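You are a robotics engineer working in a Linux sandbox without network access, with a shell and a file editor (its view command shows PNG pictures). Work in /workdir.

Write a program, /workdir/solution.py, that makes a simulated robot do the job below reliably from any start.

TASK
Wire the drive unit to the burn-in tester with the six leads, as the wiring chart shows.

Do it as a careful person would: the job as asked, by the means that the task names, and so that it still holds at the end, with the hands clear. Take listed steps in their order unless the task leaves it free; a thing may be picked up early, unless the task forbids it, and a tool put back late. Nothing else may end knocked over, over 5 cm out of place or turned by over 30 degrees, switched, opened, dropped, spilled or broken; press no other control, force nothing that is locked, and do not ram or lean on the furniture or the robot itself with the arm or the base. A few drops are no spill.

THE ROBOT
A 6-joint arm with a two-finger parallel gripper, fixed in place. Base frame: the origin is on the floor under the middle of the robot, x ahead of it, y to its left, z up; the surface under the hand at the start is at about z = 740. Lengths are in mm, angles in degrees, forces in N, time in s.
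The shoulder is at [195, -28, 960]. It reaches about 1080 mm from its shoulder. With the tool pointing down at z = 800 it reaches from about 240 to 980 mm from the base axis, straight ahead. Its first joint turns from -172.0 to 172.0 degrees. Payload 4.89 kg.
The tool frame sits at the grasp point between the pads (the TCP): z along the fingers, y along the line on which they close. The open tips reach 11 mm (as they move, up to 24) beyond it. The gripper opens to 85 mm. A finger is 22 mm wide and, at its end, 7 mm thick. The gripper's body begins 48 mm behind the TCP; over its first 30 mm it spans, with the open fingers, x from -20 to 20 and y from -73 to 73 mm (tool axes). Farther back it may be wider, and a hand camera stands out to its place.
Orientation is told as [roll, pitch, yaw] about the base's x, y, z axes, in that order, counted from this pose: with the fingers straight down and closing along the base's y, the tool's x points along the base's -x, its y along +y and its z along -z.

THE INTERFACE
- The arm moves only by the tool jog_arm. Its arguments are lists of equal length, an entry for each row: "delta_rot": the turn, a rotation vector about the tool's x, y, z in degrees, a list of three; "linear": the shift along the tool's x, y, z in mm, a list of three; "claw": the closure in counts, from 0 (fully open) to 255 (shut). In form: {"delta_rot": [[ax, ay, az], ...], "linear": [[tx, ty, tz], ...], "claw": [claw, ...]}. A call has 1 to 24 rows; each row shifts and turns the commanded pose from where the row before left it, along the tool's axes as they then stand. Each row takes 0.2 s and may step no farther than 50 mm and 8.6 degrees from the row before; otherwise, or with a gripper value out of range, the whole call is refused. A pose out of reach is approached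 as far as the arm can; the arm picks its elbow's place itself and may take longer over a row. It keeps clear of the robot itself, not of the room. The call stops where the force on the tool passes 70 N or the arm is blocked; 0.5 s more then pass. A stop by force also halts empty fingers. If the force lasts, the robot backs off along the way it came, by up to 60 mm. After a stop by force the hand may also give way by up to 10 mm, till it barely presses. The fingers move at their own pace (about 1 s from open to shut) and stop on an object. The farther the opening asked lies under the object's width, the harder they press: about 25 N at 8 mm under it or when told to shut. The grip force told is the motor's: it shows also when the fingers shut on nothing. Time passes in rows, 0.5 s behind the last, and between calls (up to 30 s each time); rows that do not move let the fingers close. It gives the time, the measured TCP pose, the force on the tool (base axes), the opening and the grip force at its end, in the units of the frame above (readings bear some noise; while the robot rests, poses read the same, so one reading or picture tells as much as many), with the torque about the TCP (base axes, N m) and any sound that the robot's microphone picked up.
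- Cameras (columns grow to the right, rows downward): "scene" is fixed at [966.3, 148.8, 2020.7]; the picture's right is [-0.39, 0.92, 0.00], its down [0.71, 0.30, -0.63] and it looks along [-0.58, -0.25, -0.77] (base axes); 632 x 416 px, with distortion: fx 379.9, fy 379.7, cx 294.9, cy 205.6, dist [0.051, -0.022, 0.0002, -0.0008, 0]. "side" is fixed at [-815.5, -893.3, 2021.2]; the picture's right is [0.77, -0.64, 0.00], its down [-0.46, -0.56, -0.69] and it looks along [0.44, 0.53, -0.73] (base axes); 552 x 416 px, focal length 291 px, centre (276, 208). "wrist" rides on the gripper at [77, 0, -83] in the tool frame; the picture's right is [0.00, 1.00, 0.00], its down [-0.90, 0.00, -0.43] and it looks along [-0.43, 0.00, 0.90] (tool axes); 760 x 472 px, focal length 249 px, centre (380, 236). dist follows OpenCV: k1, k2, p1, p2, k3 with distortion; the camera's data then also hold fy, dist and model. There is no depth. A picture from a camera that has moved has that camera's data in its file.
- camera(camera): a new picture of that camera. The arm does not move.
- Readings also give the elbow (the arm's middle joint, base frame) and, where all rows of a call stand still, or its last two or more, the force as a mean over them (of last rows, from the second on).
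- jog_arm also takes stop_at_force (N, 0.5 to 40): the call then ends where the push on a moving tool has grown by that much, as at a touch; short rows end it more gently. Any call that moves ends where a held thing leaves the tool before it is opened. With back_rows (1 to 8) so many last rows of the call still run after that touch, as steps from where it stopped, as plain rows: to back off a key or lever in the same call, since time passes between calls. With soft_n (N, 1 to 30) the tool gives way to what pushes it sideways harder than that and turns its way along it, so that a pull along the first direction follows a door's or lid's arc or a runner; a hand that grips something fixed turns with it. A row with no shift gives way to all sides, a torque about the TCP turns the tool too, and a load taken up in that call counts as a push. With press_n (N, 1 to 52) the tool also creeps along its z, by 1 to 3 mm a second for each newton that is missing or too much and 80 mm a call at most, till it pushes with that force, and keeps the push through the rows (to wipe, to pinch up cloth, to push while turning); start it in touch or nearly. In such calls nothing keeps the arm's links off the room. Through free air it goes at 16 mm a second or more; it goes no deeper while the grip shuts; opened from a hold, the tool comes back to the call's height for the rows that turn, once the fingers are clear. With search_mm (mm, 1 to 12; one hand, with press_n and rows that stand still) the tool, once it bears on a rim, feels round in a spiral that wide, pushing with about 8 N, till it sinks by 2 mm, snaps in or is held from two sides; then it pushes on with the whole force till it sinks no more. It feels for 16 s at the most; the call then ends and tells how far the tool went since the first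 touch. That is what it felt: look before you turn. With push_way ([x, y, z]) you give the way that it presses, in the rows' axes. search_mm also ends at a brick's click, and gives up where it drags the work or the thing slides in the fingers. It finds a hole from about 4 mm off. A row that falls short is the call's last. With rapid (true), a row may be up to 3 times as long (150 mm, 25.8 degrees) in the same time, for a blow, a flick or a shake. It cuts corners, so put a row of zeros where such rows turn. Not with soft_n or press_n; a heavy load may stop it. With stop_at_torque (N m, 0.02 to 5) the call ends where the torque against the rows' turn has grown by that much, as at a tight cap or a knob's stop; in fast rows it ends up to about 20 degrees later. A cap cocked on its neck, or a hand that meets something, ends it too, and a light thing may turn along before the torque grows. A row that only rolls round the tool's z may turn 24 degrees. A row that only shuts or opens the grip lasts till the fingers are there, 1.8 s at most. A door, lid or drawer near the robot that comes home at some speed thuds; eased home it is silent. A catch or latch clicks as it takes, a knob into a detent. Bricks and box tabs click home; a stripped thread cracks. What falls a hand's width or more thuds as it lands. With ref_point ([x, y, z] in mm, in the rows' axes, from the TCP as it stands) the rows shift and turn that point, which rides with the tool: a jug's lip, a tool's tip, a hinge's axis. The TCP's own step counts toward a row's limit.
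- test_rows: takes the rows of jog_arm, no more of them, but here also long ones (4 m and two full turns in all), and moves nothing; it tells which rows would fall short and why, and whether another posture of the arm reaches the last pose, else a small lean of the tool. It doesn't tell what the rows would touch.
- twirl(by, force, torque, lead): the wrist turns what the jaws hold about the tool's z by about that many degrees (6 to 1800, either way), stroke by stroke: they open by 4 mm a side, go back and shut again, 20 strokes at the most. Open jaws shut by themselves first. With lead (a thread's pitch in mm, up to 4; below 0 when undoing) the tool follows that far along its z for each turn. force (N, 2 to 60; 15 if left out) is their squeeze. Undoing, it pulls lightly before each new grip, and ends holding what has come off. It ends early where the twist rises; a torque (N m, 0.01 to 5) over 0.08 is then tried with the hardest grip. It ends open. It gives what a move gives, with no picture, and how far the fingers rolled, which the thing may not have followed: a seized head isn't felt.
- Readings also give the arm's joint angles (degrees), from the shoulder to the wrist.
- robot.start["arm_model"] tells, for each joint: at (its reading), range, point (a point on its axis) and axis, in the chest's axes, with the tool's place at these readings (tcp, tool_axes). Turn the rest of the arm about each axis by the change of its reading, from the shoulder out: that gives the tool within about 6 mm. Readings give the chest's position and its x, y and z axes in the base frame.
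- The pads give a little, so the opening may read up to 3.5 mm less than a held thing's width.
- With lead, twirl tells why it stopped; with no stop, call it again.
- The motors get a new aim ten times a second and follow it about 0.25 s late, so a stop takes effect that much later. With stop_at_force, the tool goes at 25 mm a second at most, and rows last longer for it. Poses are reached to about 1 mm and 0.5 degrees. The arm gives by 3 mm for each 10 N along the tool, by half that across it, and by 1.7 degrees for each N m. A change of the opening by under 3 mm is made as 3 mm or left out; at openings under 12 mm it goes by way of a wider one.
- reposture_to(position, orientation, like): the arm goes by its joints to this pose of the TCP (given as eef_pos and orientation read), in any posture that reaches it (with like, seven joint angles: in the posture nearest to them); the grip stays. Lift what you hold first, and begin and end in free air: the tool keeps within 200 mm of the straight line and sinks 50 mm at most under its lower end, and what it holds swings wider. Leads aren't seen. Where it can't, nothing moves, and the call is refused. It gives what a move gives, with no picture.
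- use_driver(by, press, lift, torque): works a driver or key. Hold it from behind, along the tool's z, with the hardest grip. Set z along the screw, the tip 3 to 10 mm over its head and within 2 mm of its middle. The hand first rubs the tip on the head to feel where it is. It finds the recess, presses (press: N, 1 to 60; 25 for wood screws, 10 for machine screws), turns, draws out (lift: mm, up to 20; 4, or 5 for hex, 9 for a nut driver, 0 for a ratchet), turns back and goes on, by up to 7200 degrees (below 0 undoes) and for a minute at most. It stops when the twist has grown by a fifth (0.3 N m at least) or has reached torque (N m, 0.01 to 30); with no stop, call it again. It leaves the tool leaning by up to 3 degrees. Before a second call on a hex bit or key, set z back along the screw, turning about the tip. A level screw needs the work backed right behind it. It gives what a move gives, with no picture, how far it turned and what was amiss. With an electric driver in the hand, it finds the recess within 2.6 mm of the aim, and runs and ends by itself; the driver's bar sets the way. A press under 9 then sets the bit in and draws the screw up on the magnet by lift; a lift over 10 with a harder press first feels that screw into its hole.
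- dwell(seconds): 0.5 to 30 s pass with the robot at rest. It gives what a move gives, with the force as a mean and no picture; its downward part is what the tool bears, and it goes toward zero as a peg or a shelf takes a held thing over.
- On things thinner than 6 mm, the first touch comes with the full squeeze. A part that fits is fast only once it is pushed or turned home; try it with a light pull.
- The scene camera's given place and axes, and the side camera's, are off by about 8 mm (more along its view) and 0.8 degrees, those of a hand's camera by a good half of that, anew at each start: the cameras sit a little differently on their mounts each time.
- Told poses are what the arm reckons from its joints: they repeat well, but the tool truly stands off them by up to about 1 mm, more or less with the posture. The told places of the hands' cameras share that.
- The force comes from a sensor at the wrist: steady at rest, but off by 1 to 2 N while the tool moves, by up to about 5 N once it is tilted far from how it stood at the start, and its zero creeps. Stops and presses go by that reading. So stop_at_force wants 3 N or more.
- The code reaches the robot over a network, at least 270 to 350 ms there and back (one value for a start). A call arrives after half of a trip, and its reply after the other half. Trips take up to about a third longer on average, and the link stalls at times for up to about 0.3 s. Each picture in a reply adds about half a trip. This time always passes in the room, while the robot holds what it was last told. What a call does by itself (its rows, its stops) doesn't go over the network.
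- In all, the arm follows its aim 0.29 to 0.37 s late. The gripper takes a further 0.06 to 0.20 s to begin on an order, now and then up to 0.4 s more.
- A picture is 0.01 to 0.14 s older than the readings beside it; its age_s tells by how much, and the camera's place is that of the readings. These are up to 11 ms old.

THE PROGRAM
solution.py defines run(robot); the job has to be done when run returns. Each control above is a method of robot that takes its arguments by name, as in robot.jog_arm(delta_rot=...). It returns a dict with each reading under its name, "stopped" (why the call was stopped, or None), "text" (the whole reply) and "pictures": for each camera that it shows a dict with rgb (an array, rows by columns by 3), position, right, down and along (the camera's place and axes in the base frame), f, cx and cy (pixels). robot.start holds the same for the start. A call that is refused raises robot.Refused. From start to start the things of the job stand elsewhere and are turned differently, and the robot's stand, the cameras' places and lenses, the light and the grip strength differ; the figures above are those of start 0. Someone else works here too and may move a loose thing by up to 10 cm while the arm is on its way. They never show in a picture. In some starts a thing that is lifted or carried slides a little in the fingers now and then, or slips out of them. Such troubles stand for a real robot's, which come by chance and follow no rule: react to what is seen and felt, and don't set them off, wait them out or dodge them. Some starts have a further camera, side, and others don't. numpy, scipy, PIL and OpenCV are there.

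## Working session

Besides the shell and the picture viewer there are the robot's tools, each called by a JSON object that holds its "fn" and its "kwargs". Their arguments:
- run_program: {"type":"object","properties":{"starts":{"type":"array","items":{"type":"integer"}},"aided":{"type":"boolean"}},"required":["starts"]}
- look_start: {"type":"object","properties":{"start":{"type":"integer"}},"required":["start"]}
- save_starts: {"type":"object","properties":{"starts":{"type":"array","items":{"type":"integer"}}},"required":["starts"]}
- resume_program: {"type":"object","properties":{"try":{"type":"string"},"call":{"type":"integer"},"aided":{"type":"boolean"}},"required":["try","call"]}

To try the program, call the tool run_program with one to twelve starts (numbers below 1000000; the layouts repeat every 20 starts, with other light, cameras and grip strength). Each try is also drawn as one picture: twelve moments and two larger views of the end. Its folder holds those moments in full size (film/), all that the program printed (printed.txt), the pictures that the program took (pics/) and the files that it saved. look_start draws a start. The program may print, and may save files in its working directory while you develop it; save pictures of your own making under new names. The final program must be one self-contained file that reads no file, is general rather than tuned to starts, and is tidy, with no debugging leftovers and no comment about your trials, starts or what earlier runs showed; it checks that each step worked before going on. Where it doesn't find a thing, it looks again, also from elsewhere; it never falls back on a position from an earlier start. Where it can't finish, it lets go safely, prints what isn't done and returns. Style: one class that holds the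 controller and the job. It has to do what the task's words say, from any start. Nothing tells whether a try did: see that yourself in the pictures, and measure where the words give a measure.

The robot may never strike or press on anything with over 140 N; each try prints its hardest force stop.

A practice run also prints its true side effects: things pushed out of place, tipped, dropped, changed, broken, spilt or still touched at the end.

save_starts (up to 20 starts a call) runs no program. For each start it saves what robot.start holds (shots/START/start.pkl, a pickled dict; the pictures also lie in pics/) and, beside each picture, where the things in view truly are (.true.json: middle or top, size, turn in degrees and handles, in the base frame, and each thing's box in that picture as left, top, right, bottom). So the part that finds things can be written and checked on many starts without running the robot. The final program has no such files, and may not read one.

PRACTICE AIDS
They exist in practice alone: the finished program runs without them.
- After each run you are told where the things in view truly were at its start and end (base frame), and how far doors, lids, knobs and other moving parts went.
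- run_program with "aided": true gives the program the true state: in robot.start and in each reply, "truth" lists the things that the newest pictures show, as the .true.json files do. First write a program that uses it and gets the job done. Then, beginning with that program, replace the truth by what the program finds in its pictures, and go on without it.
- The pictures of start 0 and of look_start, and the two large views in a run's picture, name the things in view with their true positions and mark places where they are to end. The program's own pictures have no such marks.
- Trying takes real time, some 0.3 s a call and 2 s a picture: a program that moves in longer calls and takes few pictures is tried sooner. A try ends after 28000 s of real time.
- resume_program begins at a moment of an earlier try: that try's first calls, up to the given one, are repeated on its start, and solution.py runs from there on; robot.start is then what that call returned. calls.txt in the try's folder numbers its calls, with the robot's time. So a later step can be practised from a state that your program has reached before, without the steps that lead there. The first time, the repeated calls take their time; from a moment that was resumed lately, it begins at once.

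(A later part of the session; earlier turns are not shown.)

```bash
cd /workdir; sed -n 1,420p dev/job.py
```

```text
import itertools
from collections import Counter, namedtuple
from types import SimpleNamespace

import cv2
import numpy as np
from scipy.optimize import least_squares
from scipy.spatial.distance import cdist
from scipy.spatial.transform import Rotation

UP = np.array([0.0, 0.0, 1.0])
TOOL_DOWN = np.diag([-1.0, 1.0, -1.0])
BENCH_Z = 740.0
BENCH_RGB = np.array([0.42, 0.62, 0.60], np.float32)
SOCKET_Z = BENCH_Z + 40.0
PITCH = 36.0
CLEAR_ROWS = 250
CAMERA_AT = np.array([77.0, 0.0, -83.0])
FINGER_END = 24.2
TILT = 8.0
OVER_CABLES = 4.3
TRAVEL_Z = BENCH_Z + 145.0
LEAD_LENGTH = 510.0
UNIT_SIZE = np.array([250.0, 120.0, 105.0])
HAND = np.array([(x * i, y * j, z) for x, y, z in ((11, 19, 23), (11, 23, -12), (20, 42, -33), (20, 55, -48), (20, 66, -62),
                                                   (20, 66, -80), (40, 40, -80)) for i in (-1, 0, 1) for j in (-1, 0, 1)]
                + [(x, y, z) for x in (60, 100) for y in (-35, 0, 35) for z in (-65, -100)], float)
BANANA = SimpleNamespace(length=28.0, width=12.0, height=12.0, nose=16.0, nose_width=4.0, grip=19.0)
DATA = SimpleNamespace(length=26.0, width=14.0, height=11.0, nose=12.0, nose_width=11.5, grip=18.5)
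KINDS = {"red": BANANA, "black": BANANA, "yellow": BANANA, "blue": BANANA, "white": DATA, "green": DATA}
Plug = namedtuple("Plug", "colour point heading score")
Draw = namedtuple("Draw", "cost pinch heading end end_heading")


class Wiring:
    def __init__(self, robot):
        self.robot = robot
        self.claw = 0
        self.eye = np.zeros(6)
        self.sightings = []
        self.units = []
        self.plan = {}
        self.snapped = False
        self.seated = set()
        self.setbacks = Counter()
        self.misses = Counter()
        self.pinches = []
        self.random = np.random.default_rng(0)
        self.current = None
        self.pull = np.zeros(3)
        self.loose = {}
        arm = robot.start["arm_model"]
        self.pivot = np.array(arm["point"][0]) * [1, 1, 0]
        self.arm_offset = (np.array(arm["point"][6]) - self.pivot) @ arm["axis"][1]
        self.read(robot.start)

    # ------------------------------------------------------------ geometry
    @staticmethod
    def way(heading):
        angle = np.radians(heading)
        return np.stack([np.cos(angle), np.sin(angle), np.zeros_like(angle)], -1)

    def bearing(self, vector):
        """The heading of a vector, within half a turn of the way that the units face."""
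        return (np.degrees(np.arctan2(vector[..., 1], vector[..., 0])) - self.heading + 180) % 360 - 180 + self.heading

    @staticmethod
    def attitude(heading, tilt=0.0, roll=0.0):
        return Rotation.from_euler("ZXY", [heading, roll, -tilt], degrees=True).as_matrix() @ TOOL_DOWN

    @staticmethod
    def ramp(values, none, full):
        return np.clip((values - none) / (full - none), 0, 1)

    def spot(self, ahead, left, z):
        return ahead * self.way(self.heading) + left * self.way(self.heading + 90) + z * UP

    def panel_point(self, unit, right, up=0.0, out=0.0):
        x, y, heading, z = unit
        right, up, out = (np.asarray(a, float)[..., None] for a in (right, up, out))
        return np.array([x, y, z]) + right * self.way(heading - 90) + up * UP - out * self.way(heading)

    # ------------------------------------------------------------ motion
    def read(self, reply):
        self.reply = reply
        self.pos = np.array(reply["eef_pos"], float)
        self.rot = Rotation.from_euler("xyz", reply["orientation"], degrees=True).as_matrix() @ TOOL_DOWN
        self.force = np.array(reply.get("mean force", reply["force"]), float)
        self.opening = reply["opening"]
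        self.snapped |= "snap" in reply["text"]

    def move(self, *legs, step=45.0, rest=0, **options):
        """Go through the (place, attitude) legs in straight lines. True if the tool got to the end."""
        pos, rot = self.pos, self.rot
        rows = []
        for goal, goal_rot in legs:
            turn = np.zeros(3) if goal_rot is None else Rotation.from_matrix(rot.T @ goal_rot).as_rotvec(degrees=True)
            count = int(np.ceil(max(np.linalg.norm(goal - pos) / step, np.linalg.norm(turn) / 8.4, 1)))
            shift = (goal - pos) / count
            for _ in range(count):
                linear = rot.T @ shift
                pos, rot = pos + shift, rot @ Rotation.from_rotvec(turn / count, degrees=True).as_matrix()
                rows.append((linear.tolist(), (turn / count).tolist(), pos))
        rows += [([0, 0, 0], [0, 0, 0], pos)] * rest
        while rows:
            batch, rows = rows[:24], rows[24:]
            self.read(self.robot.jog_arm(linear=[r[0] for r in batch], delta_rot=[r[1] for r in batch],
                                         claw=[self.claw] * len(batch), **options))
            if self.reply["stopped"] or np.linalg.norm(self.pos - batch[-1][2]) > 15:
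                if not options: self.note("STOP", self.reply["stopped"], self.pos - batch[-1][2], self.force)
                return False
        return True

    def ease(self, *legs, limit=6.0, step=20.0):
        """Go through the legs slowly. Where something resists with this force, back off a little and give False."""
        for leg in legs:
            start = self.pos
            if not self.move(leg, step=step, stop_at_force=limit):
                self.pull, way_back = self.force, start - self.pos
                self.note("snag", self.reply["stopped"], self.pos - leg[0], self.force)
                self.move((self.pos + way_back * 25 / max(np.linalg.norm(way_back), 25), None), step=8)
                return False
        return True

    def set_gap(self, gap):
        self.claw = int(np.interp(gap, [0, 18, 26, 85], [255, 200, 175, 0]))

    def swing_to(self, heading):
        """Turn about the first joint until the tool stands at this bearing."""
        offset = self.pos - self.pivot
        angle = (heading - np.degrees(np.arctan2(offset[1], offset[0])) + 180) % 360 - 180
        turns = Rotation.from_euler("z", np.linspace(0, angle, 5)[1:, None], degrees=True).as_matrix()
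        return self.move(*[(self.pivot + turn @ offset, self.rot) for turn in turns])

    def wrist_turns(self, points, headings):
        """Whether the wrist can turn to these headings with the tool over these points."""
        offset = points - self.pivot
        first_joint = self.bearing(offset) - np.degrees(self.arm_offset / np.linalg.norm(offset[..., :2], axis=-1))
        return (np.abs(headings - first_joint) < 164) & (np.abs(headings - self.heading) < 165)

    # ------------------------------------------------------------ pictures
    def look(self):
        return self.make_view(self.robot.camera(camera="wrist")["pictures"]["wrist"])

    def look_at_leads(self):
        view = self.look()
        view.masks = self.lead_masks(view)
        return view

    def look_down(self, point, height):
        """Look straight down from this height on a point of the bench, or on its edge if the point lies beyond."""
        point = point + max(30 - point @ self.way(self.heading) + self.edge, 0) * self.way(self.heading)
        rot = self.attitude(self.heading, -8)
        self.move((np.r_[point[:2], BENCH_Z + height] - rot @ CAMERA_AT, rot))
        return self.look_at_leads()

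    def make_view(self, picture):
        rgb = picture["rgb"].astype(np.float32) / 255
        red, green, blue = cv2.split(cv2.blur(rgb, (5, 5)))
        teal = (green > 1.15 * red) & (green > 0.2) & (np.abs(blue - green) < 0.2 * green)
        if teal.mean() > 0.02:
            rgb *= BENCH_RGB / np.median(rgb[teal], axis=0)
        return SimpleNamespace(rgb=rgb, teal=teal, told=np.array(picture["position"], float), f=picture["f"],
                               axes=np.array([picture["right"], picture["down"], picture["along"]], float).T,
                               centre=np.array([picture["cx"], picture["cy"]]) - 0.5)

    def camera(self, view, eye=None):
        eye = self.eye if eye is None else eye
        return view.told + view.axes @ eye[:3], view.axes @ cv2.Rodrigues(np.radians(eye[3:]))[0]

    def project(self, view, points, eye=None):
        place, axes = self.camera(view, eye)
        local = (points - place) @ axes
        return view.centre + view.f * local[..., :2] / np.maximum(local[..., 2:], 1.0)

    def rays(self, view, pixels):
        flat = (np.asarray(pixels, float) - view.centre) / view.f
        return np.concatenate([flat, np.ones_like(flat[..., :1])], -1) @ self.camera(view)[1].T

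    def at_height(self, view, pixels, z):
        place, rays = self.camera(view)[0], self.rays(view, pixels)
        return place + rays * (z - place[2]) / np.minimum(rays[..., 2:], -1e-3)

    def sample(self, view, image, points, outside=0.0):
        pixels = np.clip(self.project(view, points), -10, 2000).astype(np.float32)
        return cv2.remap(image, pixels[..., 0], pixels[..., 1], cv2.INTER_LINEAR, borderValue=outside)

    # ------------------------------------------------------------ bench and units
    def find_bench(self, view):
        """Find the bench's front edge: the longest straight stretch of its outline that faces the robot."""
        teal = cv2.morphologyEx(view.teal.astype(np.uint8), cv2.MORPH_OPEN, np.ones((7, 7)))
        outlines = cv2.findContours(teal, cv2.RETR_EXTERNAL, cv2.CHAIN_APPROX_NONE)[0]
        if not outlines:
            return False
        pixels = max(outlines, key=cv2.contourArea)[:, 0]
        pixels = pixels[np.all((pixels > 3) & (pixels < np.array(teal.shape[::-1]) - 4), axis=1)]
        points = np.unique(np.round(self.at_height(view, pixels, BENCH_Z)[:, :2] / 5) * 5, axis=0)
        if len(points) < 50:
            return False
        edges = []
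        for heading in np.arange(-180, 180, 1.0):
            ahead = points @ self.way(heading)[:2]
            if ahead.min() > 150:
                edges.append((np.sum(ahead < ahead.min() + 12), heading, ahead.min()))
        if not edges or max(edges)[0] < 30:
            return False
        _, self.heading, self.edge = max(edges)
        return True

    def panel_image(self, view, unit, right, up):
        return self.sample(view, view.rgb, self.panel_point(unit, *np.meshgrid(right, up)))

    def symmetry(self, view, unit, right, reach):
        span = np.arange(-reach - 11, reach + 11.5, 0.5)
        patch = self.panel_image(view, unit, right + span, span)
        patch = cv2.GaussianBlur(patch, (0, 0), 1.0)[::2, ::2]
        disc = np.hypot(*np.mgrid[-11:12, -11:12]) <= 11.5
        windows = np.lib.stride_tricks.sliding_window_view(patch, (23, 23), (0, 1))[..., disc]
        windows = windows - windows.mean(-1, keepdims=True)
        return (windows * windows[..., ::-1]).mean((2, 3)) / ((windows ** 2).mean((2, 3)) + 1e-4)

    def find_units(self, view):
        red, green, blue = cv2.split(view.rgb)
        mask = ((red > 1.6 * np.maximum(green, blue)) & (red > 0.15)).astype(np.uint8)
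        _, _, stats, centres = cv2.connectedComponentsWithStats(mask)
        rings = []
        for (_, _, width, height, area), centre in zip(stats[1:], centres[1:]):
            point = self.at_height(view, centre, SOCKET_Z)
            size = 17 * view.f / ((point - view.told) @ view.axes[:, 2])
            if area > 10 and 0.6 * size < width < 1.6 * size and height < 1.6 * size:
                rings.append(point)
        found = []
        for a, b in itertools.permutations(rings, 2):
            gap = np.linalg.norm(b - a)
            steps = int(round(gap / PITCH))
            heading = np.degrees(np.arctan2(b[1] - a[1], b[0] - a[0])) + 90
            if 1 <= steps <= 5 and abs(gap - steps * PITCH) < 8 and self.way(heading) @ self.way(self.heading) > 0.7:
                for first in range(6 - steps):
                    middle = (a + b) / 2 + (2.5 - first - steps / 2) * PITCH * self.way(heading - 90)
                    unit = np.array([middle[0], middle[1], heading, SOCKET_Z])
                    scores = [self.symmetry(view, unit, (i - 2.5) * PITCH, 3).max() for i in range(6)]
                    found.append((np.mean(scores), unit))
        units = []
        for score, unit in sorted(found, key=lambda f: -f[0]):
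            if score > 0.65 and all(np.linalg.norm(unit[:2] - u[:2]) > 6 * PITCH for u in units):
                units.append(unit)
        if len(units) < 2:
            return False
        self.units = sorted(units[:2], key=lambda u: u[:2] @ self.way(self.heading - 90)[:2])
        return True

    def sight_sockets(self, view, reach=8):
        seen = 0
        for number, unit in enumerate(self.units):
            for index in range(6):
                right = (index - 2.5) * PITCH
                centre = self.panel_point(unit, right)
                column, row = self.project(view, centre)
                sight = centre - view.told
                if not (25 < column < 735 and 25 < row < CLEAR_ROWS + 10) or np.linalg.norm(sight) > 480 \
                        or sight @ self.way(unit[2]) < 0.45 * np.linalg.norm(sight):
                    continue
                score = self.symmetry(view, unit, right, reach)
                j, i = np.unravel_index(score.argmax(), score.shape)
                if score[j, i] < 0.7 or not (0 < i < 2 * reach and 0 < j < 2 * reach):
                    continue
                di, dj = ((a - c) / (2 * (a - 2 * b + c)) for a, b, c in (score[j, i - 1:i + 2], score[j - 1:j + 2, i]))
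                pixel = self.project(view, self.panel_point(unit, right + i + di - reach, j + dj - reach))
                self.sightings.append((view, number, right, pixel))
                seen += 1
        return seen

    def calibrate(self):
        def misfit(x):
            units = x[6:].reshape(2, 4)
            errors = [self.project(view, self.panel_point(units[number], right), x[:6]) - pixel
                      for view, number, right, pixel in self.sightings]
            return np.r_[np.concatenate(errors) / 0.7, x[:3] / 5, x[3:6] / 0.3, (units[:, 3] - SOCKET_Z) / 0.3]

        fit = least_squares(misfit, np.r_[self.eye, np.ravel(self.units)], loss="soft_l1")
        self.eye, self.units = fit.x[:6], list(fit.x[6:].reshape(2, 4))
        return np.median(np.abs(fit.fun))

    @property
    def middle(self):
        return np.mean(self.units, axis=0)

    def survey(self):
        self.find_bench(self.make_view(self.robot.start["pictures"]["wrist"]))
        self.swing_to(self.heading)
        for left in (0, 150, -150):
            self.move((self.spot(self.edge + 150, left, 1020), self.attitude(self.heading, 35)))
            view = self.look()
            if self.find_units(view):
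                break
        else:
            return False
        self.sight_sockets(view)
        self.words = []
        for number, right, up, out, turn, tilt in ((0, 145, 200, 150, 0, 55), (0, -40, 130, 50, -35, 25), (0, 0, 90, 50, 0, 50),
                                                   (1, 0, 90, 50, 0, 50), (1, 40, 130, 50, 35, 25)):
            unit = self.units[number]
            self.move((self.panel_point(unit, right, up, out), self.attitude(unit[2] + turn, tilt)))
            view = self.look()
            self.sight_sockets(view)
            self.calibrate()
            if right == 0:
                self.words.append(self.panel_words(view, number))
        self.heading = self.middle[2]
        return True

    # ------------------------------------------------------------ chart
    @staticmethod
    def hues(rgb):
        """How strongly each pixel shows each of the four vivid lead colours, from 0 to 1."""
        red, green, blue = cv2.split(rgb + 0.02)
        ratios = {"red": red / np.maximum(green, blue),
                  "yellow": np.minimum(red, green) / np.maximum(blue, 2 * (red - green)),
                  "green": green / np.maximum(red, blue) * 1.15,
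                  "blue": blue / np.maximum(red, green) * 1.15}
        return {colour: np.clip((ratio - 1.25) / 0.6, 0, 1) for colour, ratio in ratios.items()}

    @staticmethod
    def word(patch):
        """The lettering in a patch, cut to its outline and brought to a standard size."""
        grey = cv2.GaussianBlur(patch.mean(2), (0, 0), 1.0)
        ink = np.abs(grey - np.median(np.r_[grey[0], grey[-1]]))
        ink /= np.percentile(ink, 98) + 1e-3
        rows = np.flatnonzero((ink > 0.45).mean(1) > 0.12)
        if len(rows) < 4:
            return np.zeros((24, 96), np.float32)
        line = ink[rows[0]:rows[-1] + 1]
        columns = np.flatnonzero(line[len(line) // 4:-len(line) // 4].max(0) > 0.3)
        return cv2.resize(line[:, columns[0]:columns[-1] + 1], (96, 24))

    @staticmethod
    def likeness(word, other):
        word, other = (cv2.GaussianBlur(w, (0, 0), 1.5) for w in (word, other))
        frame = cv2.copyMakeBorder(word, 2, 2, 4, 4, cv2.BORDER_CONSTANT)
        return max(cv2.matchTemplate(frame, cv2.resize(other, (width, 24)), cv2.TM_CCOEFF_NORMED).max()
                   for width in (92, 96, 100))

    def chart_rows(self, view):
        """Find the chart by its pairs of coloured bars. Gives each colour's two labels and the chart's offset."""
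        right, up = np.meshgrid(np.arange(-350.0, 350), np.arange(400.0, 20, -1))
        sheet = self.sample(view, view.rgb, self.panel_point(self.middle, right, up, -220))
        masks = {colour: hue > 0.5 for colour, hue in self.hues(sheet).items()}
        grey = sheet.max(2)
        masks["black"] = grey < 0.4 * cv2.morphologyEx(grey, cv2.MORPH_CLOSE, np.ones((25, 1)))
        bars = {}
        for colour, mask in masks.items():
            mask = cv2.morphologyEx(mask.astype(np.uint8), cv2.MORPH_OPEN, np.ones((5, 25)))
            _, _, stats, centres = cv2.connectedComponentsWithStats(mask)
            found = [c for c, s in zip(centres, stats) if 40 < s[2] < 85 and s[3] < 22]
            pairs = [(a, b) for a, b in itertools.permutations(found, 2)
                     if 90 < b[0] - a[0] < 150 and abs(b[1] - a[1]) < 20]
            if len(pairs) != 1:
                return None
            bars[colour] = np.array(pairs[0])
        heights = np.sort([pair[:, 1].mean() for pair in bars.values()])
        rows = {colour: round((pair[:, 1].mean() - heights[0]) / np.median(np.diff(heights)))
                for colour, pair in bars.items()}
        flat = [(side * 60, rows[colour] * 32) for colour in bars for side in (-1, 1)]
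        warp = cv2.findHomography(np.array(flat, float), np.concatenate(list(bars.values())))[0]

        def label(row, side):
            grid = np.dstack(np.meshgrid(side * 137 + np.arange(-42, 42, 0.5), row * 32 + np.arange(-10, 10, 0.5)))
            return cv2.remap(sheet, cv2.perspectiveTransform(grid, warp).astype(np.float32), None, cv2.INTER_LINEAR)

        spare = [row for row in range(max(rows.values()) - 5, 6) if row not in rows.values()]
        if warp is None or not spare:
            return None
        rows["white"] = max(spare, key=lambda row: min(label(row, side).std() for side in (-1, 1)))
        words = {colour: [self.word(label(row, side)) for side in (-1, 1)] for colour, row in rows.items()}
        return words, np.mean(list(bars.values()), (0, 1))[0] - 350

    def panel_words(self, view, number):
        return [self.word(self.panel_image(view, self.units[number], (index - 2.5) * PITCH + np.arange(-17.4, 17.5, 0.2),
                                           np.arange(28, 13, -0.2))) for index in range(6)]

    def read_chart(self):
        """Match the chart's labels with those over the sockets, looking again from elsewhere while that is unsure."""
        offset = 0.0
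        for up, out, tilt in ((215, 130, 66), (230, 100, 66), (200, 170, 72), (250, 200, 62)):
            self.move((self.panel_point(self.middle, 0.7 * offset, up, out), self.attitude(self.heading, tilt)))
            rows = self.chart_rows(self.look())
            if rows is None:
                continue
            labels, offset = rows
            columns = []
            for number, words in enumerate(self.words):
                scores = np.array([[self.likeness(pair[number], word) for word in words] for pair in labels.values()])
                second, best = sorted(itertools.permutations(range(6)), key=lambda order: scores[range(6), order].sum())[-2:]
                if scores[range(6), best].min() > 0.6 and (scores[range(6), best] - scores[range(6), second]).sum() > 0.06:
                    columns.append(best)
            if len(columns) == 2:
                self.plan = dict(zip(labels, zip(*columns)))
                return True
        return False

    # ------------------------------------------------------------ leads
    def in_units(self, points, margin=0.0):
        inside = np.zeros(points.shape[:-1], bool)
        for unit in self.units:
            offset = points - self.panel_point(unit, 0, 0, -UNIT_SIZE[1] / 2)
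            inside |= (np.abs(offset @ self.way(unit[2] + 90)) < UNIT_SIZE[0] / 2 + margin) \
                & (np.abs(offset @ self.way(unit[2])) < UNIT_SIZE[1] / 2 + margin) \
                & (points[..., 2] < BENCH_Z + UNIT_SIZE[2] + margin)
        return inside

    def lead_masks(self, view):
        """How strongly each pixel shows each lead's colour, and bare metal. Black and white are judged against the bench nearby."""
        rgb = cv2.GaussianBlur(view.rgb, (0, 0), 0.6)
        masks = self.hues(rgb)
        plain = 1 - np.clip(2 * np.max(list(masks.values()), 0), 0, 1)
        red, green, blue = cv2.split(cv2.blur(rgb, (3, 3)))
        bare = ((red < 0.78 * green) & (red > 0.5 * green) & (np.abs(blue - green) < 0.13 * green) & (green > 0.15))
        bare = cv2.erode(bare.astype(np.float32), np.ones((3, 3)))
        weights = [(cv2.GaussianBlur(bare * green, (0, 0), s), cv2.GaussianBlur(bare, (0, 0), s)) for s in (5, 20)]
        bench = (weights[0][0] + 0.05 * weights[1][0] + 1e-4 * BENCH_RGB[1]) / (weights[0][1] + 0.05 * weights[1][1] + 1e-4)
```

```bash
cd /workdir; sed -n 420,760p dev/job.py
```

```text
        bench = (weights[0][0] + 0.05 * weights[1][0] + 1e-4 * BENCH_RGB[1]) / (weights[0][1] + 0.05 * weights[1][1] + 1e-4)
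        shade = rgb / (bench[..., None] * BENCH_RGB / BENCH_RGB[1])
        greyness = cv2.erode(plain, np.ones((3, 3))) * rgb[..., 0] / (rgb[..., 1] + 1e-3)
        light = np.minimum(shade.max(2), 1.0)
        line = light / (cv2.morphologyEx(light, cv2.MORPH_CLOSE, np.ones((7, 7))) + 1e-3)
        masks["black"] = np.maximum(plain * self.ramp(line, 0.85, 0.6), self.ramp(shade[..., 1], 0.85, 0.45) * self.ramp(greyness, 0.7, 0.8))
        masks["white"] = plain * self.ramp(shade[..., 0], 1.25, 1.85)
        masks["metal"] = self.ramp(greyness, 0.76, 0.88)
        return masks

    @staticmethod
    def outline(colour, step):
        """Weights on a grid round a plug (ahead of its shoulder, to its left): for it inside, against it outside."""
        kind = KINDS[colour]
        ahead, left = np.meshgrid(np.arange(-50, 18, step) + step / 2, np.abs(np.arange(-11, 11, step) + step / 2))
        half = np.interp(ahead, [-kind.length - 14, -kind.length - 0.1, -kind.length, 0, 0.1],
                         [2, 3.5, kind.width / 2, kind.width / 2, 0])
        weight = np.where(left < half, np.where(left < 2.5, 0.6, 1.0), -0.6 * ((left < half + 4.5) | (ahead > 0)))
        nose = (ahead > 0) & (ahead < kind.nose) & (left < kind.nose_width / 2)
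        weight[nose] = {"white": 0.5, "black": 0.0}.get(colour, -0.6)
        return (weight / weight[weight > 0].sum()).astype(np.float32)

    def fit_plug(self, view, plug, reach, turns, step):
        """The best match of a plug's outline near the given pose. A plug's point is the middle of its shoulder."""
        kernel, count = self.outline(plug.colour, step), round(reach / step)
        along, across = np.meshgrid((np.arange(-count, kernel.shape[1] + count) + 0.5) * step - 50,
                                    (np.arange(-count, kernel.shape[0] + count) + 0.5) * step - 11)
        fits = []
        for heading in plug.heading + np.asarray(turns, float):
            forward, sideways = self.way(heading), self.way(heading + 90)
            origin = plug.point + 14 * (forward - self.way(plug.heading))
            patch = self.sample(view, view.masks[plug.colour], origin + along[..., None] * forward + across[..., None] * sideways)
            _, score, _, (i, j) = cv2.minMaxLoc(cv2.matchTemplate(patch, kernel, cv2.TM_CCORR))
            fits.append(Plug(plug.colour, origin + step * ((i - count) * forward + (j - count) * sideways),
                             self.bearing(forward), score))
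        return max(fits, key=lambda fit: fit.score)

    def along(self, plug, ahead):
        return plug.point + np.asarray(ahead, float)[..., None] * self.way(plug.heading)

    def open_sockets(self, colour):
        return [number for number in (0, 1) if (colour, number) not in self.seated]

    def filled(self, colour):
        return [number for number in (0, 1) if (colour, number) in self.seated]

    def socket(self, colour, number, out=0.0):
        return self.panel_point(self.units[number], (self.plan[colour][number] - 2.5) * PITCH, 0, out)

    def before_panels(self, points):
        return (self.middle[:2] - points[..., :2]) @ self.way(self.heading)[:2]

    def from_edge(self, points):
        """How far points are from the bench's front edge, or from the sides of the area that is worked in."""
        aside = np.abs((points[..., :2] - self.middle[:2]) @ self.way(self.heading + 90)[:2])
        return np.minimum(points @ self.way(self.heading) - self.edge, 580 - aside)

    def in_sight(self, view, colour, points):
        """Which points of the bench are hidden neither by the hand, nor by the units, nor by this lead's seated plug."""
        sight = self.camera(view)[0] - points
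        sight /= sight[..., 2:]
        hidden = (self.project(view, points)[..., 1] > CLEAR_ROWS + 25) | (self.from_edge(points) < 8)
        for height in (0, 25, 50, 75, 98):
            hidden |= self.in_units(points + sight * height, 2)
        for number in self.filled(colour):
            for out in (5, 15, 25, 35):
                hidden |= np.linalg.norm(points + sight * (SOCKET_Z - points[..., 2:]) - self.socket(colour, number, out), axis=-1) < 10
        return ~hidden

    def bench_map(self, view, colour):
        """A grid of points 2 mm apart over the bench, and how strongly each shows this colour."""
        right, out = np.meshgrid(np.arange(-600.0, 600, 2), np.arange(-150.0, 380, 2))
        points = self.panel_point(self.middle, right, BENCH_Z + KINDS[colour].height / 2 - SOCKET_Z, out)
        return points, self.sample(view, view.masks[colour], points) * self.in_sight(view, colour, points)

    def find_plugs(self, view, colour):
        """The plugs of this colour that lie on the bench, best match first."""
        points, mask = self.bench_map(view, colour)
        blobs = cv2.GaussianBlur(mask, (0, 0), 2.5) - cv2.GaussianBlur(mask, (0, 0), 8)
        fits = []
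        for _ in range(10):
            _, peak, _, (i, j) = cv2.minMaxLoc(blobs)
            if peak < 0.15:
                break
            cv2.circle(blobs, (i, j), 10, 0, -1)
            rough = self.fit_plug(view, Plug(colour, points[j, i] + 14 * self.way(0.0), 0.0, 0), 10, range(0, 360, 10), 1.0)
            fits.append(self.fit_plug(view, rough, 3, range(-8, 9), 0.5))
        plugs = []
        for fit in sorted(fits, key=lambda fit: -fit.score):
            apart = [np.linalg.norm(self.along(fit, -14) - self.along(other, np.arange(-28, 8, 4)), axis=1).min() for other in plugs]
            if fit.score > 0.45 and min(apart, default=99) > 9 and self.in_sight(view, colour, self.along(fit, -14)):
                plugs.append(fit)
        return plugs[:len(self.open_sockets(colour))]

    def follow(self, view, colour, start, headings, count):
        """Points 6 mm apart along a cable, as far as it shows, and across places where others lie over it."""
        others = np.max([view.masks[other] for other in KINDS if other != colour], 0)
        ridge = cv2.GaussianBlur(np.maximum(view.masks[colour], 0.3 * others), (0, 0), 1.0)
        turns = np.arange(-48, 49, 6.0)
        chains, scores = np.tile(start, (len(headings), 1, 1)), np.zeros(len(headings))
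        best, best_score = chains[0], 0.0
        for _ in range(count):
            headings = np.reshape(headings, (-1, 1)) + turns
            ends = chains[:, -1:] + 6 * self.way(headings)
            evidence = sum(self.sample(view, ridge, ends - back * self.way(headings) - 3 * UP) for back in (0, 3)) / 2
            passed = (np.linalg.norm(ends[:, :, None] - chains[:, None, :-3], axis=3) < 6).any(2)
            evidence = np.minimum(evidence, np.where(passed, 0.15, 1.0)) * self.in_sight(view, colour, ends)
            scores = (scores[:, None] + evidence - 0.35 - (turns / 75) ** 2).ravel()
            ends, headings, ranking = ends.reshape(-1, 3), headings.ravel(), np.argsort(-scores)[:600]
            cells = np.round(np.c_[ends[ranking, :2] / 2, headings[ranking] / 15])
            keep = ranking[np.sort(np.unique(cells, axis=0, return_index=True)[1])[:80]]
            chains = np.concatenate([chains[keep // len(turns)], ends[keep, None]], 1)
            headings, scores = headings[keep], scores[keep]
            if scores[0] > best_score:
                best, best_score = chains[0], scores[0]
        return best

    def trace(self, view, plug, count):
        """Points 6 mm apart along a plug and its cable, from the shoulder on."""
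        body = self.along(plug, -np.arange(0, 42, 6))
        return np.r_[body[:-1], self.follow(view, plug.colour, body[-1], [plug.heading + 180], count - len(body))]

    def stretch(self, view, colour):
        """Points 6 mm apart along the best seen stretch of a cable, from end to end. None if no cable shows."""
        points, mask = self.bench_map(view, colour)
        count, labels, stats, _ = cv2.connectedComponentsWithStats((mask > 0.6).astype(np.uint8))
        if count < 2 or stats[1:, 4].max() < 30:
            return None
        piece = points[labels == 1 + stats[1:, 4].argmax()]
        seed = piece[np.linalg.norm(piece - piece.mean(0), axis=1).argmin()]
        half = self.follow(view, colour, seed, np.arange(0, 360, 30.0), 80)
        if len(half) < 6:
            return None
        chain = np.r_[half[:-4:-1], self.follow(view, colour, half[-4], [self.bearing(half[-5] - half[-3])], 82)]
        return chain if len(chain) > 8 else None

    def hidden_plug(self, view, colour, found):
        """Where a plug that does not show must be: beyond that end of its cable which leads to no known plug."""
        chain = self.stretch(view, colour)
        if chain is None:
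            return None
        known = [plug.point for plug in found] + [self.socket(colour, number, 30) for number in self.filled(colour)]
        from_known = [min((np.linalg.norm(chain[end] - point) for point in known), default=0) for end in (0, -1)]
        if from_known[0] > from_known[1]:
            chain = chain[::-1]
        heading, unseen = self.bearing(chain[-1] - chain[-5]), 36
        if self.from_edge(chain[-1]) < 50 and self.from_edge(chain[-1]) < self.from_edge(chain[-5]):
            unseen = np.clip(LEAD_LENGTH - 20 - min(from_known) - 6 * len(chain), 36, 170)
        return Plug(colour, chain[-2] + unseen * self.way(heading), heading, 0.0)

    def bridge(self, view, plug):
        """Like trace, for a cable that is lost in a bundle: it goes straight on to the stretch that shows best."""
        chain = self.stretch(view, plug.colour)
        if chain is None:
            return []
        body = self.along(plug, -np.arange(0, 42, 6))
        ends = [self.socket(plug.colour, number, 40) for number in self.filled(plug.colour)]
        costs = [np.linalg.norm(chain[end] - body[-1]) - sum(np.linalg.norm(chain[end] - point) for point in ends)
                 for end in (0, -1)]
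        if costs[0] > costs[1]:
            chain = chain[::-1]
        gap = np.linspace(body[-1], chain[0], 2 + int(np.linalg.norm(chain[0] - body[-1]) / 6))
        return np.r_[body[:-1], gap[:-1], chain][:64]

    def pixels_across(self, view, point, width):
        return max(round(width * view.f / ((point - view.told) @ view.axes[:, 2])), 1)

    def paint(self, view, image, points, width):
        pixels = np.round(self.project(view, points) * 8).astype(np.int32)
        cv2.polylines(image, [pixels], False, 1, self.pixels_across(view, points[0], width), shift=3)

    def obstacles(self, view, plug, chain):
        """A picture of all that is not bare bench, but for this plug and this stretch of its cable."""
        kind, own = KINDS[plug.colour], np.zeros(view.rgb.shape[:2], np.uint8)
        self.paint(view, own, self.along(plug, [kind.nose - 4, -kind.length]), kind.width + 5)
        self.paint(view, own, chain, 11)
        taken = np.zeros(own.shape, np.float32)
        for name, mask in view.masks.items():
            taken[(mask > 0.55) & ((own == 0) | (name not in (plug.colour, "black", "white", "metal")))] = 1
        return cv2.morphologyEx(taken, cv2.MORPH_OPEN, np.ones((2, 2)))

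    @staticmethod
    def body_mask(view, colour):
        """A colour's mask with the gloss of black and the shade of white filled in."""
        return np.maximum(view.masks[colour], view.masks["metal"] * (colour in ("black", "white")))

    def clutter(self, view, taken, grips, headings, length, width):
        """The area of obstacles in rectangles round these grip points."""
        ahead, left = (a.ravel() for a in np.meshgrid(np.arange(-length / 2, length / 2 + 1, 2), np.arange(-width / 2, width / 2 + 1, 2)))
        headings = np.reshape(headings, (-1, 1))
        points = np.reshape(grips, (-1, 1, 3)) + ahead[:, None] * self.way(headings) + left[:, None] * self.way(headings + 90)
        return 4 * self.sample(view, taken, points, 1.0).sum(1)

    def grasp_pose(self, grip, heading, floor=BENCH_Z):
        """The tool's pose with the fingers' ends round this point, their lowest corner at this height."""
        rot = self.attitude(heading, TILT)
        return np.r_[grip[:2], floor + 11 * np.sin(np.radians(TILT))] - FINGER_END * rot[:, 2], rot

    def hand_fits(self, grip, heading):
        """Whether the wrist can turn so far, and the nearly shut hand stays clear of the units and their plugs."""
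        pos, rot = self.grasp_pose(grip, heading)
        plugs = np.reshape([self.socket(*seat, out) for seat in self.seated for out in (8, 22, 36)], (-1, 3))
        return self.wrist_turns(grip, heading) and not self.in_units(pos + HAND @ rot.T, 3).any() \
            and not np.all(np.abs((plugs - pos) @ rot[:, :2]) < (19, 31), axis=1).any()

    def crowding(self, view, plug, taken):
        """The area of what is in the fingers' way at this plug."""
        kind = KINDS[plug.colour]
        return self.clutter(view, taken, self.along(plug, -kind.grip), plug.heading, 24, kind.width + 24)[0]

    def tall_things(self, view, plug, taken):
        """Those obstacles round this plug that are more than a cable lying on the bench."""
        size = self.pixels_across(view, plug.point, 10)
        tall = cv2.morphologyEx(taken, cv2.MORPH_OPEN, cv2.getStructuringElement(cv2.MORPH_ELLIPSE, (size, size)))
        for other in itertools.chain(*self.loose.values()):
            if other.score and np.linalg.norm(self.along(other, -14) - self.along(plug, -14)) > 8:
                self.paint(view, tall, self.along(other, [KINDS[other.colour].nose - 2, -KINDS[other.colour].length]), 5)
        return tall

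    def can_take(self, view, plug, taken):
        """Whether the fingers can get at this plug. They can hold a flat plug from above the cables beside it."""
        grip = self.along(plug, -KINDS[plug.colour].grip)
        if KINDS[plug.colour] is DATA and self.before_panels(grip) > 110:
            taken = self.tall_things(view, plug, taken)
        covered = (self.body_mask(view, plug.colour) < 0.3).astype(np.float32)
        area = self.crowding(view, plug, taken) + self.clutter(view, covered, self.along(plug, -15), plug.heading, 20, 6)[0]
        self.note("blocked", area, self.crowding(view, plug, taken), self.hand_fits(grip, plug.heading))
        return area < 16 + (2 + self.setbacks[plug.colour]) ** 2 and self.hand_fits(grip, plug.heading)

    def wired_mask(self, view, colour):
        """A picture of the other leads that are plugged in."""
        wired = np.zeros(view.teal.shape, np.float32)
        for other in {name for name, _ in self.seated} - {colour}:
            wired[view.masks[other] > 0.55] = 1
        return wired

    def poor_place(self, view, taken, grips, headings):
        """How poor each of these places is for a plug to lie in."""
        return sum(self.clutter(view, taken, grips, headings, 26 + extra, 38 + extra) / (20 + 5 * extra) for extra in (0, 14, 28)) \
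            + np.maximum(90 - self.before_panels(grips), 0) / 4 + np.maximum(100 - self.from_edge(grips), 0) / 5 \
            + np.maximum(np.abs(headings - self.heading) - 75, 0) / 20

    def slack(self, colour, points, used):
        """How much cable is left over between these points and the lead's seated plug, if it has one."""
        spans = [np.linalg.norm(points - self.socket(colour, number, 42), axis=-1) for number in self.filled(colour)]
        return LEAD_LENGTH - 42 - used - (spans[0] if spans else np.zeros(len(points)))

    def seat_gap(self, view, colour, number):
        """How far the plug stands out of this socket, seen from above. None if the socket holds no plug."""
        kind = KINDS[colour]
        out, left = np.meshgrid(np.arange(0, 64, 0.25), np.arange(-10, 10.1, 0.5))
        points = self.socket(colour, number, out) + left[..., None] * self.way(self.units[number][2] + 90)
        widths = 0.5 * self.sample(view, self.body_mask(view, colour), points).sum(0)

        def width(first, last):
            return widths[round(4 * first):round(4 * last)].mean()

        rear = max(np.arange(kind.length - 5, kind.length + kind.nose + 2, 0.25),
                   key=lambda out: width(out - 10, out) - width(out, out + 10))
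        self.note("seat", colour, number, rear - kind.length, width(rear - 20, rear), width(rear, rear + 10))
        if width(rear - 20, rear) < 0.75 * kind.width or width(rear, rear + 10) > 0.8 * width(rear - 20, rear):
            return None
        return rear - kind.length

    # ------------------------------------------------------------ handling
    def grip(self, gap):
        self.set_gap(gap)
        self.move(rest=2)

    def holds(self, colour):
        return abs(self.opening - KINDS[colour].width) < 1.5

    def let_go(self, back=0.0):
        """Open the fingers and rise, going back by this vector. Where a cable clings to them, give way to it."""
        self.grip(max(self.opening + 6, 15))
        for attempt in range(6):
            off_panel = -self.way(self.heading) * (self.before_panels(self.pos) < 70)
            clear = self.pos + 30 * UP + 3 * off_panel + back
            above = np.r_[clear[:2], max(TRAVEL_Z, clear[2])] + 12 * off_panel
            if self.ease((clear, None), (above, None)):
                return
            self.grip(40 if attempt < 3 else 85)
            self.ease((self.pos + 30 * self.pull * [1, 1, 0] / (np.linalg.norm(self.pull[:2]) + 0.1), None))
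            back = 0.0

    def lower(self, pos, rot, height):
        """Lower the fingers till they are so high over the bench, or touch. Gives the height that they reach."""
        if self.move((pos + 12 * UP, rot), step=10, stop_at_force=6):
            self.move((pos + (height or -4) * UP, None), step=1.5, stop_at_force=3.5)
        self.note("down", self.pos - pos - height * UP, self.force)
        return self.pos[2] - pos[2]

    def pick(self, plug, height):
        """Take a plug by its body, the fingers so high over the bench. Gives its tip in the camera's frame, or None.

        A plug that is held in a way unfit for plugging in is laid down in a free place instead.
        """
        kind = KINDS[plug.colour]
        self.set_gap(kind.width + 8)
        pos, rot = self.grasp_pose(self.along(plug, -kind.grip), plug.heading)
        if not self.move((np.r_[pos[:2], TRAVEL_Z], rot), (pos + 25 * UP, rot)):
            return None
        view = self.look_at_leads()
        seen = self.fit_plug(view, plug, 12, range(-6, 7), 0.5)
        left = (self.along(seen, -kind.grip) - view.told) @ view.axes[:, 0]
        ahead = (seen.point - plug.point) @ self.way(plug.heading)
        self.note("pre", seen.score, ahead, left, seen.heading - plug.heading)
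        if seen.score < 0.55 * plug.score or abs(left) > 4.5 or not -4 < ahead < 11.5:
            return None
        reached = self.lower(np.r_[self.pos[:2], pos[2]] + left * view.axes[:, 0], rot, height)
        self.grip(0)
        view = self.look()
        self.note("grip", self.opening, self.force, height)
        if kind is DATA and abs(self.opening - kind.height) < 1:
            self.lay_down(plug, self.random.choice((-55, 55)))
        elif self.holds(plug.colour) and reached > height + 1.6:
            self.lay_down(plug)
        elif self.holds(plug.colour):
            return (self.along(plug, kind.nose) - view.told) @ view.axes * [0, 1, 1]
        return None

    def carry(self, view, plug, taken, goal, rot):
        """Carry the held plug to this pose of the tool, clear of the panels. True if it got there in the fingers.

        It is first pulled from under what lies over its nose, and goes high where it has a wired lead to climb.
        """
        kind = KINDS[plug.colour]
        nose_covered = self.clutter(view, taken, self.along(plug, kind.nose / 2 - 2), plug.heading, kind.nose + 4, 26)
        wired = cv2.dilate(self.wired_mask(view, plug.colour) * taken, np.ones((9, 9)))
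        under_lead = self.sample(view, wired, self.trace(view, plug, 30)[None]).max() > 0.5
        start = self.pos - 24 * (nose_covered[0] > 20) * self.way(plug.heading) + 6 * UP
        lifted = np.r_[start[:2], self.pos[2] + (110 if under_lead or self.misses[plug.colour] else 56)]
        clear = lifted - max(85 - self.before_panels(start), 0) * self.way(self.heading)
        over = np.r_[goal[:2] + 0.1 * (clear - goal)[:2], clear[2]]
        self.note("carry", nose_covered[0] > 20, under_lead)
        return self.ease((start, None), (lifted, None), (clear, None), (over, rot), (goal, rot),
                         limit=min(6 + self.setbacks[plug.colour], 16)) and self.holds(plug.colour)

    def lay_down(self, plug, roll=0.0):
        """Put the held plug down on a free spot near where it lay; with a roll, tip it over from its edge."""
        right, out = (a.ravel() for a in np.meshgrid(np.arange(-400.0, 400, 12), np.arange(130.0, 290, 12)))
```

```bash
cd /workdir; sed -n 760,1041p dev/job.py
```

```text
        right, out = (a.ravel() for a in np.meshgrid(np.arange(-400.0, 400, 12), np.arange(130.0, 290, 12)))
        spots = self.panel_point(self.middle, right, BENCH_Z + 6 - SOCKET_Z, out)
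        others = [mask > 0.55 for name, mask in self.overview.masks.items() if name != plug.colour]
        cost = self.poor_place(self.overview, np.max(others, 0).astype(np.float32), spots, self.heading) \
            + np.linalg.norm(spots - plug.point, axis=1) / 40 + np.maximum(120 - self.slack(plug.colour, spots, 42), 0) / 4
        spot = spots[cost.argmin()]
        pos, rot = self.grasp_pose(spot, self.heading)
        away = self.pos - 22 * self.way(self.bearing(-self.rot[:, 0])) + 4 * UP
        self.note("lay down", plug.colour, pos, cost.min(), roll)
        lifted = np.r_[away[:2], max(away[2], pos[2] + 56)]
        if self.ease((away, None), (lifted, None), (pos + 56 * UP, rot), (pos + 15 * UP, rot)) and roll:
            rot = self.attitude(self.heading, TILT, roll)
            self.move((spot + 22 * UP - 18 * rot[:, 2], rot))
        else:
            self.move((np.r_[self.pos[:2], pos[2] - 2], None), step=3, stop_at_force=3.5)

    def in_socket(self, number):
        """Whether the socket holds the gripped plug against a little push to either side."""
        middle, sideways = self.pos, self.way(self.units[number][2] + 90)
        held = [not self.move((middle + shift * sideways, None), step=1.5, stop_at_force=4) for shift in (6, -6)]
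        self.note("wiggle", held, (self.pos - middle) @ sideways)
        self.move((middle, None))
        return all(held)

    def insert(self, colour, number, touch):
        """Push the held plug in, feeling for the hole and rocking it where it sticks. True if the socket holds it."""
        inward = self.way(self.units[number][2])
        press = dict(press_n=22, push_way=(self.rot.T @ inward).tolist())
        self.snapped = False
        self.move((touch - 7 * inward, None), step=3)
        self.move((self.pos + (KINDS[colour].nose + 20) * inward, None), step=2, stop_at_force=20)
        self.note("push", (self.pos - touch) @ inward, self.snapped, self.opening, self.force)
        if self.holds(colour) and not self.snapped and (self.pos - touch) @ inward < 4:
            self.move(rest=4, search_mm=8, **press)
            self.note("search", (self.pos - touch) @ inward, self.snapped, self.opening, self.pos - touch)
        for height in (0, -3, 3, 0):
            if self.snapped or not self.holds(colour) or (self.pos - touch) @ inward < 2.5:
                break
            self.move((np.r_[self.pos[:2], touch[2] + height], None), step=0.6, rest=2, **press)
            self.note("rock", (self.pos - touch) @ inward, self.snapped, self.opening, self.force)
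        return self.snapped or (self.holds(colour) and (self.pos - touch) @ inward > 6 and self.in_socket(number))

    def plug_in(self, view, plug, taken, number):
        """Take the plug and push it into its socket of this unit. True if it snapped home."""
        colour, kind = plug.colour, KINDS[plug.colour]
        tip = self.pick(plug, OVER_CABLES if kind is DATA and self.crowding(view, plug, taken) > 8 else 0.0)
        if tip is None:
            return False
        socket, inward = self.socket(colour, number), self.way(self.units[number][2])
        rot = self.attitude(self.units[number][2], TILT)
        front = socket - 10 * inward - rot @ (self.rot.T @ (self.along(plug, kind.nose) - self.pos) * [1, 0, 1])
        arrived = self.carry(view, plug, taken, front - 45 * inward + 22 * UP, rot)
        self.look()  # dev
        self.note("stage", self.opening, self.force, False)
        if arrived and self.ease((front - 3 * inward + 18 * UP, rot), (front, rot), limit=8 + self.setbacks[colour]):
            view = self.look()
            touch = self.pos + socket - (view.told + view.axes @ tip)
            self.note("front", self.opening, self.force, touch - front - 10 * inward)
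            if self.insert(colour, number, touch):
                return self.snapped and (self.pos - touch) @ inward > kind.nose - 3
        if self.opening > 3:
            self.lay_down(plug)
        return False

    def push_home(self, colour, number, gap):
        """Grip a plug that stands this far out of its socket, and push it home."""
        kind, heading = KINDS[colour], self.units[number][2]
        pos, rot = self.grasp_pose(self.socket(colour, number, gap + kind.grip), heading, SOCKET_Z - 8)
        self.set_gap(kind.width + 9)
        self.move((np.r_[pos[:2], TRAVEL_Z + 15] - 15 * self.way(heading), rot), (pos + 30 * UP, rot))
        self.move((pos, rot), step=4, stop_at_force=6)
        self.grip(0)
        if self.holds(colour):
            self.move((self.pos + (gap + 16) * self.way(heading), None), step=2, stop_at_force=30)
        self.note("home", colour, number, gap, (self.pos - pos) @ self.way(heading), self.snapped, self.opening)
        self.let_go()

    def trailing(self, joints, ways):
        """How a cable with these joints would trail, 10 mm by 10 mm, if its first were pulled along each of the ways."""
        links = np.linalg.norm(np.diff(joints, axis=0), axis=1)
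        rope = np.repeat(joints[:, None], len(ways), 1)
        for _ in range(22):
            rope = rope.copy()
            rope[0] += 10 * ways
            for k, link in enumerate(links):
                vector = rope[k + 1] - rope[k]
                rope[k + 1] = rope[k] + vector * link / np.linalg.norm(vector, axis=1, keepdims=True)
            yield rope

    def draws(self, view, plug, chain):
        """The ways to pinch a plug's cable and pull it so that the plug trails to a free spot, each with its cost."""
        if len(chain) < 11:
            return
        taken = self.obstacles(view, plug, chain)
        snags = taken * (0.1 + 0.9 * self.wired_mask(view, plug.colour))
        directions = np.arange(0, 360, 15.0)
        ways = self.way(directions)
        for index in range(8 if plug.score else 16, len(chain) - 2, 2):
            pinch, heading = chain[index], self.bearing(chain[index - 2] - chain[index + 2])
            if abs(heading - self.heading) > 100:
                heading -= np.sign(heading - self.heading) * 180
            shown = self.sample(view, view.masks[plug.colour], chain[None, index - 1:index + 2] - 3 * UP).min()
            if shown < 0.3 or not self.hand_fits(pinch, heading):
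                continue
            effort = index / 12 + max(index - 22, 0) / 6 + max(20 - self.from_edge(pinch), 0) \
                + self.clutter(view, taken, pinch, heading, 26, 32)[0] / 5 \
                + self.clutter(view, snags, pinch, heading, 44, 48)[0] / 30 \
                + 15 * sum(np.linalg.norm(pinch - tried) < 15 for tried in self.pinches) \
                + 20 * sum(np.linalg.norm(pinch - self.socket(plug.colour, n, 42)) < 90 for n in self.filled(plug.colour))
            joints = chain[np.round(np.linspace(index, 2, 1 + round((index - 2) / 4))).astype(int)]
            for rope in self.trailing(joints, ways):
                hand, tail = rope[0], rope[-1]
                effort = effort + 0.15 + self.clutter(view, snags, hand + 11 * ways, directions, 8, 28) / 10
                headings = self.bearing(tail - rope[-2])
                turn = (self.bearing(rope[1] - hand) - self.bearing(joints[1] - joints[0]) + 180) % 360 - 180
                cost = effort + self.poor_place(view, taken, tail - 7 * self.way(headings), headings) \
                    + np.maximum(30 - self.slack(plug.colour, hand, 6 * index), 0) \
                    + np.maximum(90 - self.before_panels(hand), 0) + np.maximum(75 - self.from_edge(hand), 0) / 5
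                cost[(ways @ (joints[1] - joints[0]) > 0) | (np.linalg.norm(tail - joints[-1], axis=1) < 20)
                     | (self.before_panels(hand) < 50) | (self.from_edge(hand) < 40)
                     | ~self.wrist_turns(hand, heading + turn)] = np.inf
                best = cost.argmin()
                if np.isfinite(cost[best]):
                    yield Draw(cost[best], pinch, heading, hand[best], heading + turn[best])

    def draw_out(self, plug):
        """Pull a plug that the fingers cannot get at into the open by its cable."""
        view = self.look_down(self.along(plug, -70) - 45 * self.way(self.heading), 310)
        options = list(self.draws(view, plug, self.trace(view, plug, 52)))
        if all(option.cost > 20 for option in options):
            options += self.draws(view, plug, self.bridge(view, plug))
        draw = min(options, key=lambda option: option.cost, default=None)
        self.note("draw", plug, draw)
        if draw is None:
            return
        self.pinches.append(draw.pinch)
        self.set_gap(15)
        pos, rot = self.grasp_pose(draw.pinch, draw.heading)
        if self.move((np.r_[pos[:2], TRAVEL_Z], rot), (pos + 45 * UP, rot)):
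            self.lower(pos, rot, 0.0)
            self.grip(0)
            self.note("pinch", self.opening)
            if 1 < self.opening < 6:
                pos, rot = self.grasp_pose(draw.end, draw.end_heading)
                self.ease((self.pos + 14 * UP, None), (pos + 15 * UP, rot), (pos + 4 * UP, rot),
                          limit=min(5 + self.setbacks[plug.colour] / 3, 9), step=3.5)
                self.note("drawn", self.pos - pos, self.opening)
        self.look()  # dev
        way_back = (draw.pinch - self.pos) * [1, 1, 0]
        self.let_go(way_back * 20 / max(np.linalg.norm(way_back), 20))

    # ------------------------------------------------------------ the job
    def arc_distance(self, colour, points):
        """How near this lead, once wired, will come to the points."""
        left, right = (self.socket(colour, number, 45) for number in (0, 1))
        sag = np.sqrt(max((LEAD_LENGTH - 90) ** 2 - np.sum((right - left) ** 2), 0)) / 2
        apex = (left + right) / 2 - sag * self.way(self.heading)
        arc = np.r_[np.linspace(self.socket(colour, 0), left, 5), np.linspace(left, apex, 25),
                    np.linspace(apex, right, 25), np.linspace(right, self.socket(colour, 1), 5)]
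        return cdist(arc[:, :2], points[:, :2]).min()

    def choose_lead(self, view):
        """The lead to work on: one that is begun, or else the first in the order that buries the others least.

        A stubborn lead waits for its next turn.
        """
        patience = min(self.setbacks[colour] // 8 for colour in self.loose)
        plugs = {colour: pair for colour, pair in self.loose.items() if self.setbacks[colour] // 8 == patience}
        if self.current in plugs:
            return self.current
        for colour, pair in plugs.items():
            if len(pair) == 1:
                return colour
        cables = {colour: np.concatenate([self.trace(view, plug, 44) for plug in pair]) for colour, pair in plugs.items()}
        wired = [colour for colour in self.plan if not self.open_sockets(colour)]
        covers, crowds, crosses, tangled = {}, {}, {}, {}
        for a, b in itertools.product(self.plan, plugs):
            crosses[a, b] = self.arc_distance(a, cables[b]) < 15
            if a in plugs:
                tangled[a, b] = cdist(cables[a], cables[b]).min() < 5
                covers[a, b] = np.array([np.exp(-(self.arc_distance(a, self.along(plug, [-19])) / 30) ** 2) for plug in plugs[b]])
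                crowds[a, b] = np.array([min(self.crowding(view, plug, view.masks[a]) / 60, 1) for plug in plugs[b]])

        def trouble(order):
            total = 0.0
            for i, b in enumerate(order):
                hindrance = np.zeros(2) + sum(covers[a, b] for a in order[:i]) + sum(crowds[a, b] for a in order[i + 1:])
                dragged = any(tangled[a, b] for a in order[:i])
                depth = dragged + sum(dragged or crosses[a, b] for a in wired + list(order[:i]))
                total += np.sum(hindrance ** 0.8) + 0.15 * depth ** 2 - 0.02 * i * (self.plan[b][1] - self.plan[b][0])
            return total

        self.note("order", min(itertools.permutations(plugs), key=trouble))
        return min(itertools.permutations(plugs), key=trouble)[0]

    def choose_plug(self, view, colour):
        """The plug to take and its unit. Its cable must not come to cross the other plug; a free, near plug goes first."""
        pair = self.loose[colour]
        if len(pair) == 1:
            return pair[0], self.open_sockets(colour)[0]
        facing = sum(self.way(plug.heading) for plug in pair) + 0.5 * self.way(self.heading)
        pair = sorted(pair, key=lambda plug: np.cross(plug.point, facing)[2])

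        def rank(number):
            plug, socket = pair[number], self.socket(colour, number)
            room = (socket - pair[1 - number].point) @ self.way(self.heading + 90 - 180 * number)
            free = self.can_take(view, plug, self.obstacles(view, plug, self.trace(view, plug, 11)))
            return room < 0 and self.setbacks[colour] < 2, not free, room < 60, abs(room)

        number = min((0, 1), key=rank)
        return pair[number], number

    def find_loose_plugs(self):
        """The plugs on the bench by colour. Where none shows, look from other places."""
        self.set_gap(85)
        for right, out in ((0, 160), (0, 260), (-220, 170), (220, 170)):
            self.overview = self.look_down(self.panel_point(self.middle, right, 0, out), 345)
            plugs = {colour: self.find_plugs(self.overview, colour) for colour in self.plan if self.open_sockets(colour)}
            for colour, found in plugs.items():
                hidden = self.hidden_plug(self.overview, colour, found) if len(found) < len(self.open_sockets(colour)) else None
                if hidden:
                    found.append(hidden)
            if any(plugs.values()):
                break
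        return {colour: found for colour, found in plugs.items() if found}

    def work_on(self, plug, number):
        """Plug this plug in, or else bring it to where it can be taken. True if it snapped home."""
        colour = plug.colour
        view = self.look_down(plug.point, 225)
        near = [seen for seen in self.find_plugs(view, colour) if np.linalg.norm(seen.point - plug.point) < (25 if plug.score else 70)]
        self.note("plug", plug, number, near)
        plug = min(near, key=lambda seen: np.linalg.norm(seen.point - plug.point), default=plug)
        taken = self.obstacles(view, plug, self.trace(view, plug, 11))
        if near and self.misses[colour] < 2 and self.can_take(view, plug, taken):
            home = self.plug_in(view, plug, taken, number)
            self.misses[colour] += 1
            self.let_go()
            return home
        self.misses[colour] = min(self.misses[colour], 1)
        self.draw_out(plug)
        return False

    def seat_gaps(self, number):
        """Look at this unit from above. Gives how far each plug in it stands out."""
        self.set_gap(85)
        view = self.look_down(self.panel_point(self.units[number], 0, 0, 5), 235)
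        gaps = {colour: self.seat_gap(view, colour, number) for colour in self.plan}
        gaps = {colour: gap for colour, gap in gaps.items() if gap is not None}
        home = np.clip(min(gaps.values(), default=0), 0.25, 1.25)
        return {colour: gap - home for colour, gap in gaps.items()}

    def inspect(self, number):
        """Push home the plugs that stand out of this unit, and note which then sit home."""
        gaps = self.seat_gaps(number)
        proud = [colour for colour, gap in gaps.items() if gap > 1.2]
        for colour in proud:
            self.push_home(colour, number, gaps[colour])
        if proud:
            gaps = self.seat_gaps(number)
        self.seated -= {(colour, number) for colour in self.plan}
        self.seated |= {(colour, number) for colour, gap in gaps.items() if gap < 2.2}

    def wire(self):
        """Seat plug after plug. Both units are inspected after any setback and at the end."""
        for _ in range(100):
            self.loose = self.find_loose_plugs()
            smooth = False
            if self.loose:
                colour = self.current = self.choose_lead(self.overview)
                plug, number = self.choose_plug(self.overview, colour)
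                smooth = self.work_on(plug, number)
                self.setbacks[colour] += 1
                if smooth:
                    self.seated.add((colour, number))
                    self.setbacks[colour] = self.misses[colour] = 0
                    self.pinches.clear()
            if not smooth or len(self.seated) == 12:
                for number in (0, 1):
                    self.inspect(number)
            if len(self.seated) == 12:
                return
```

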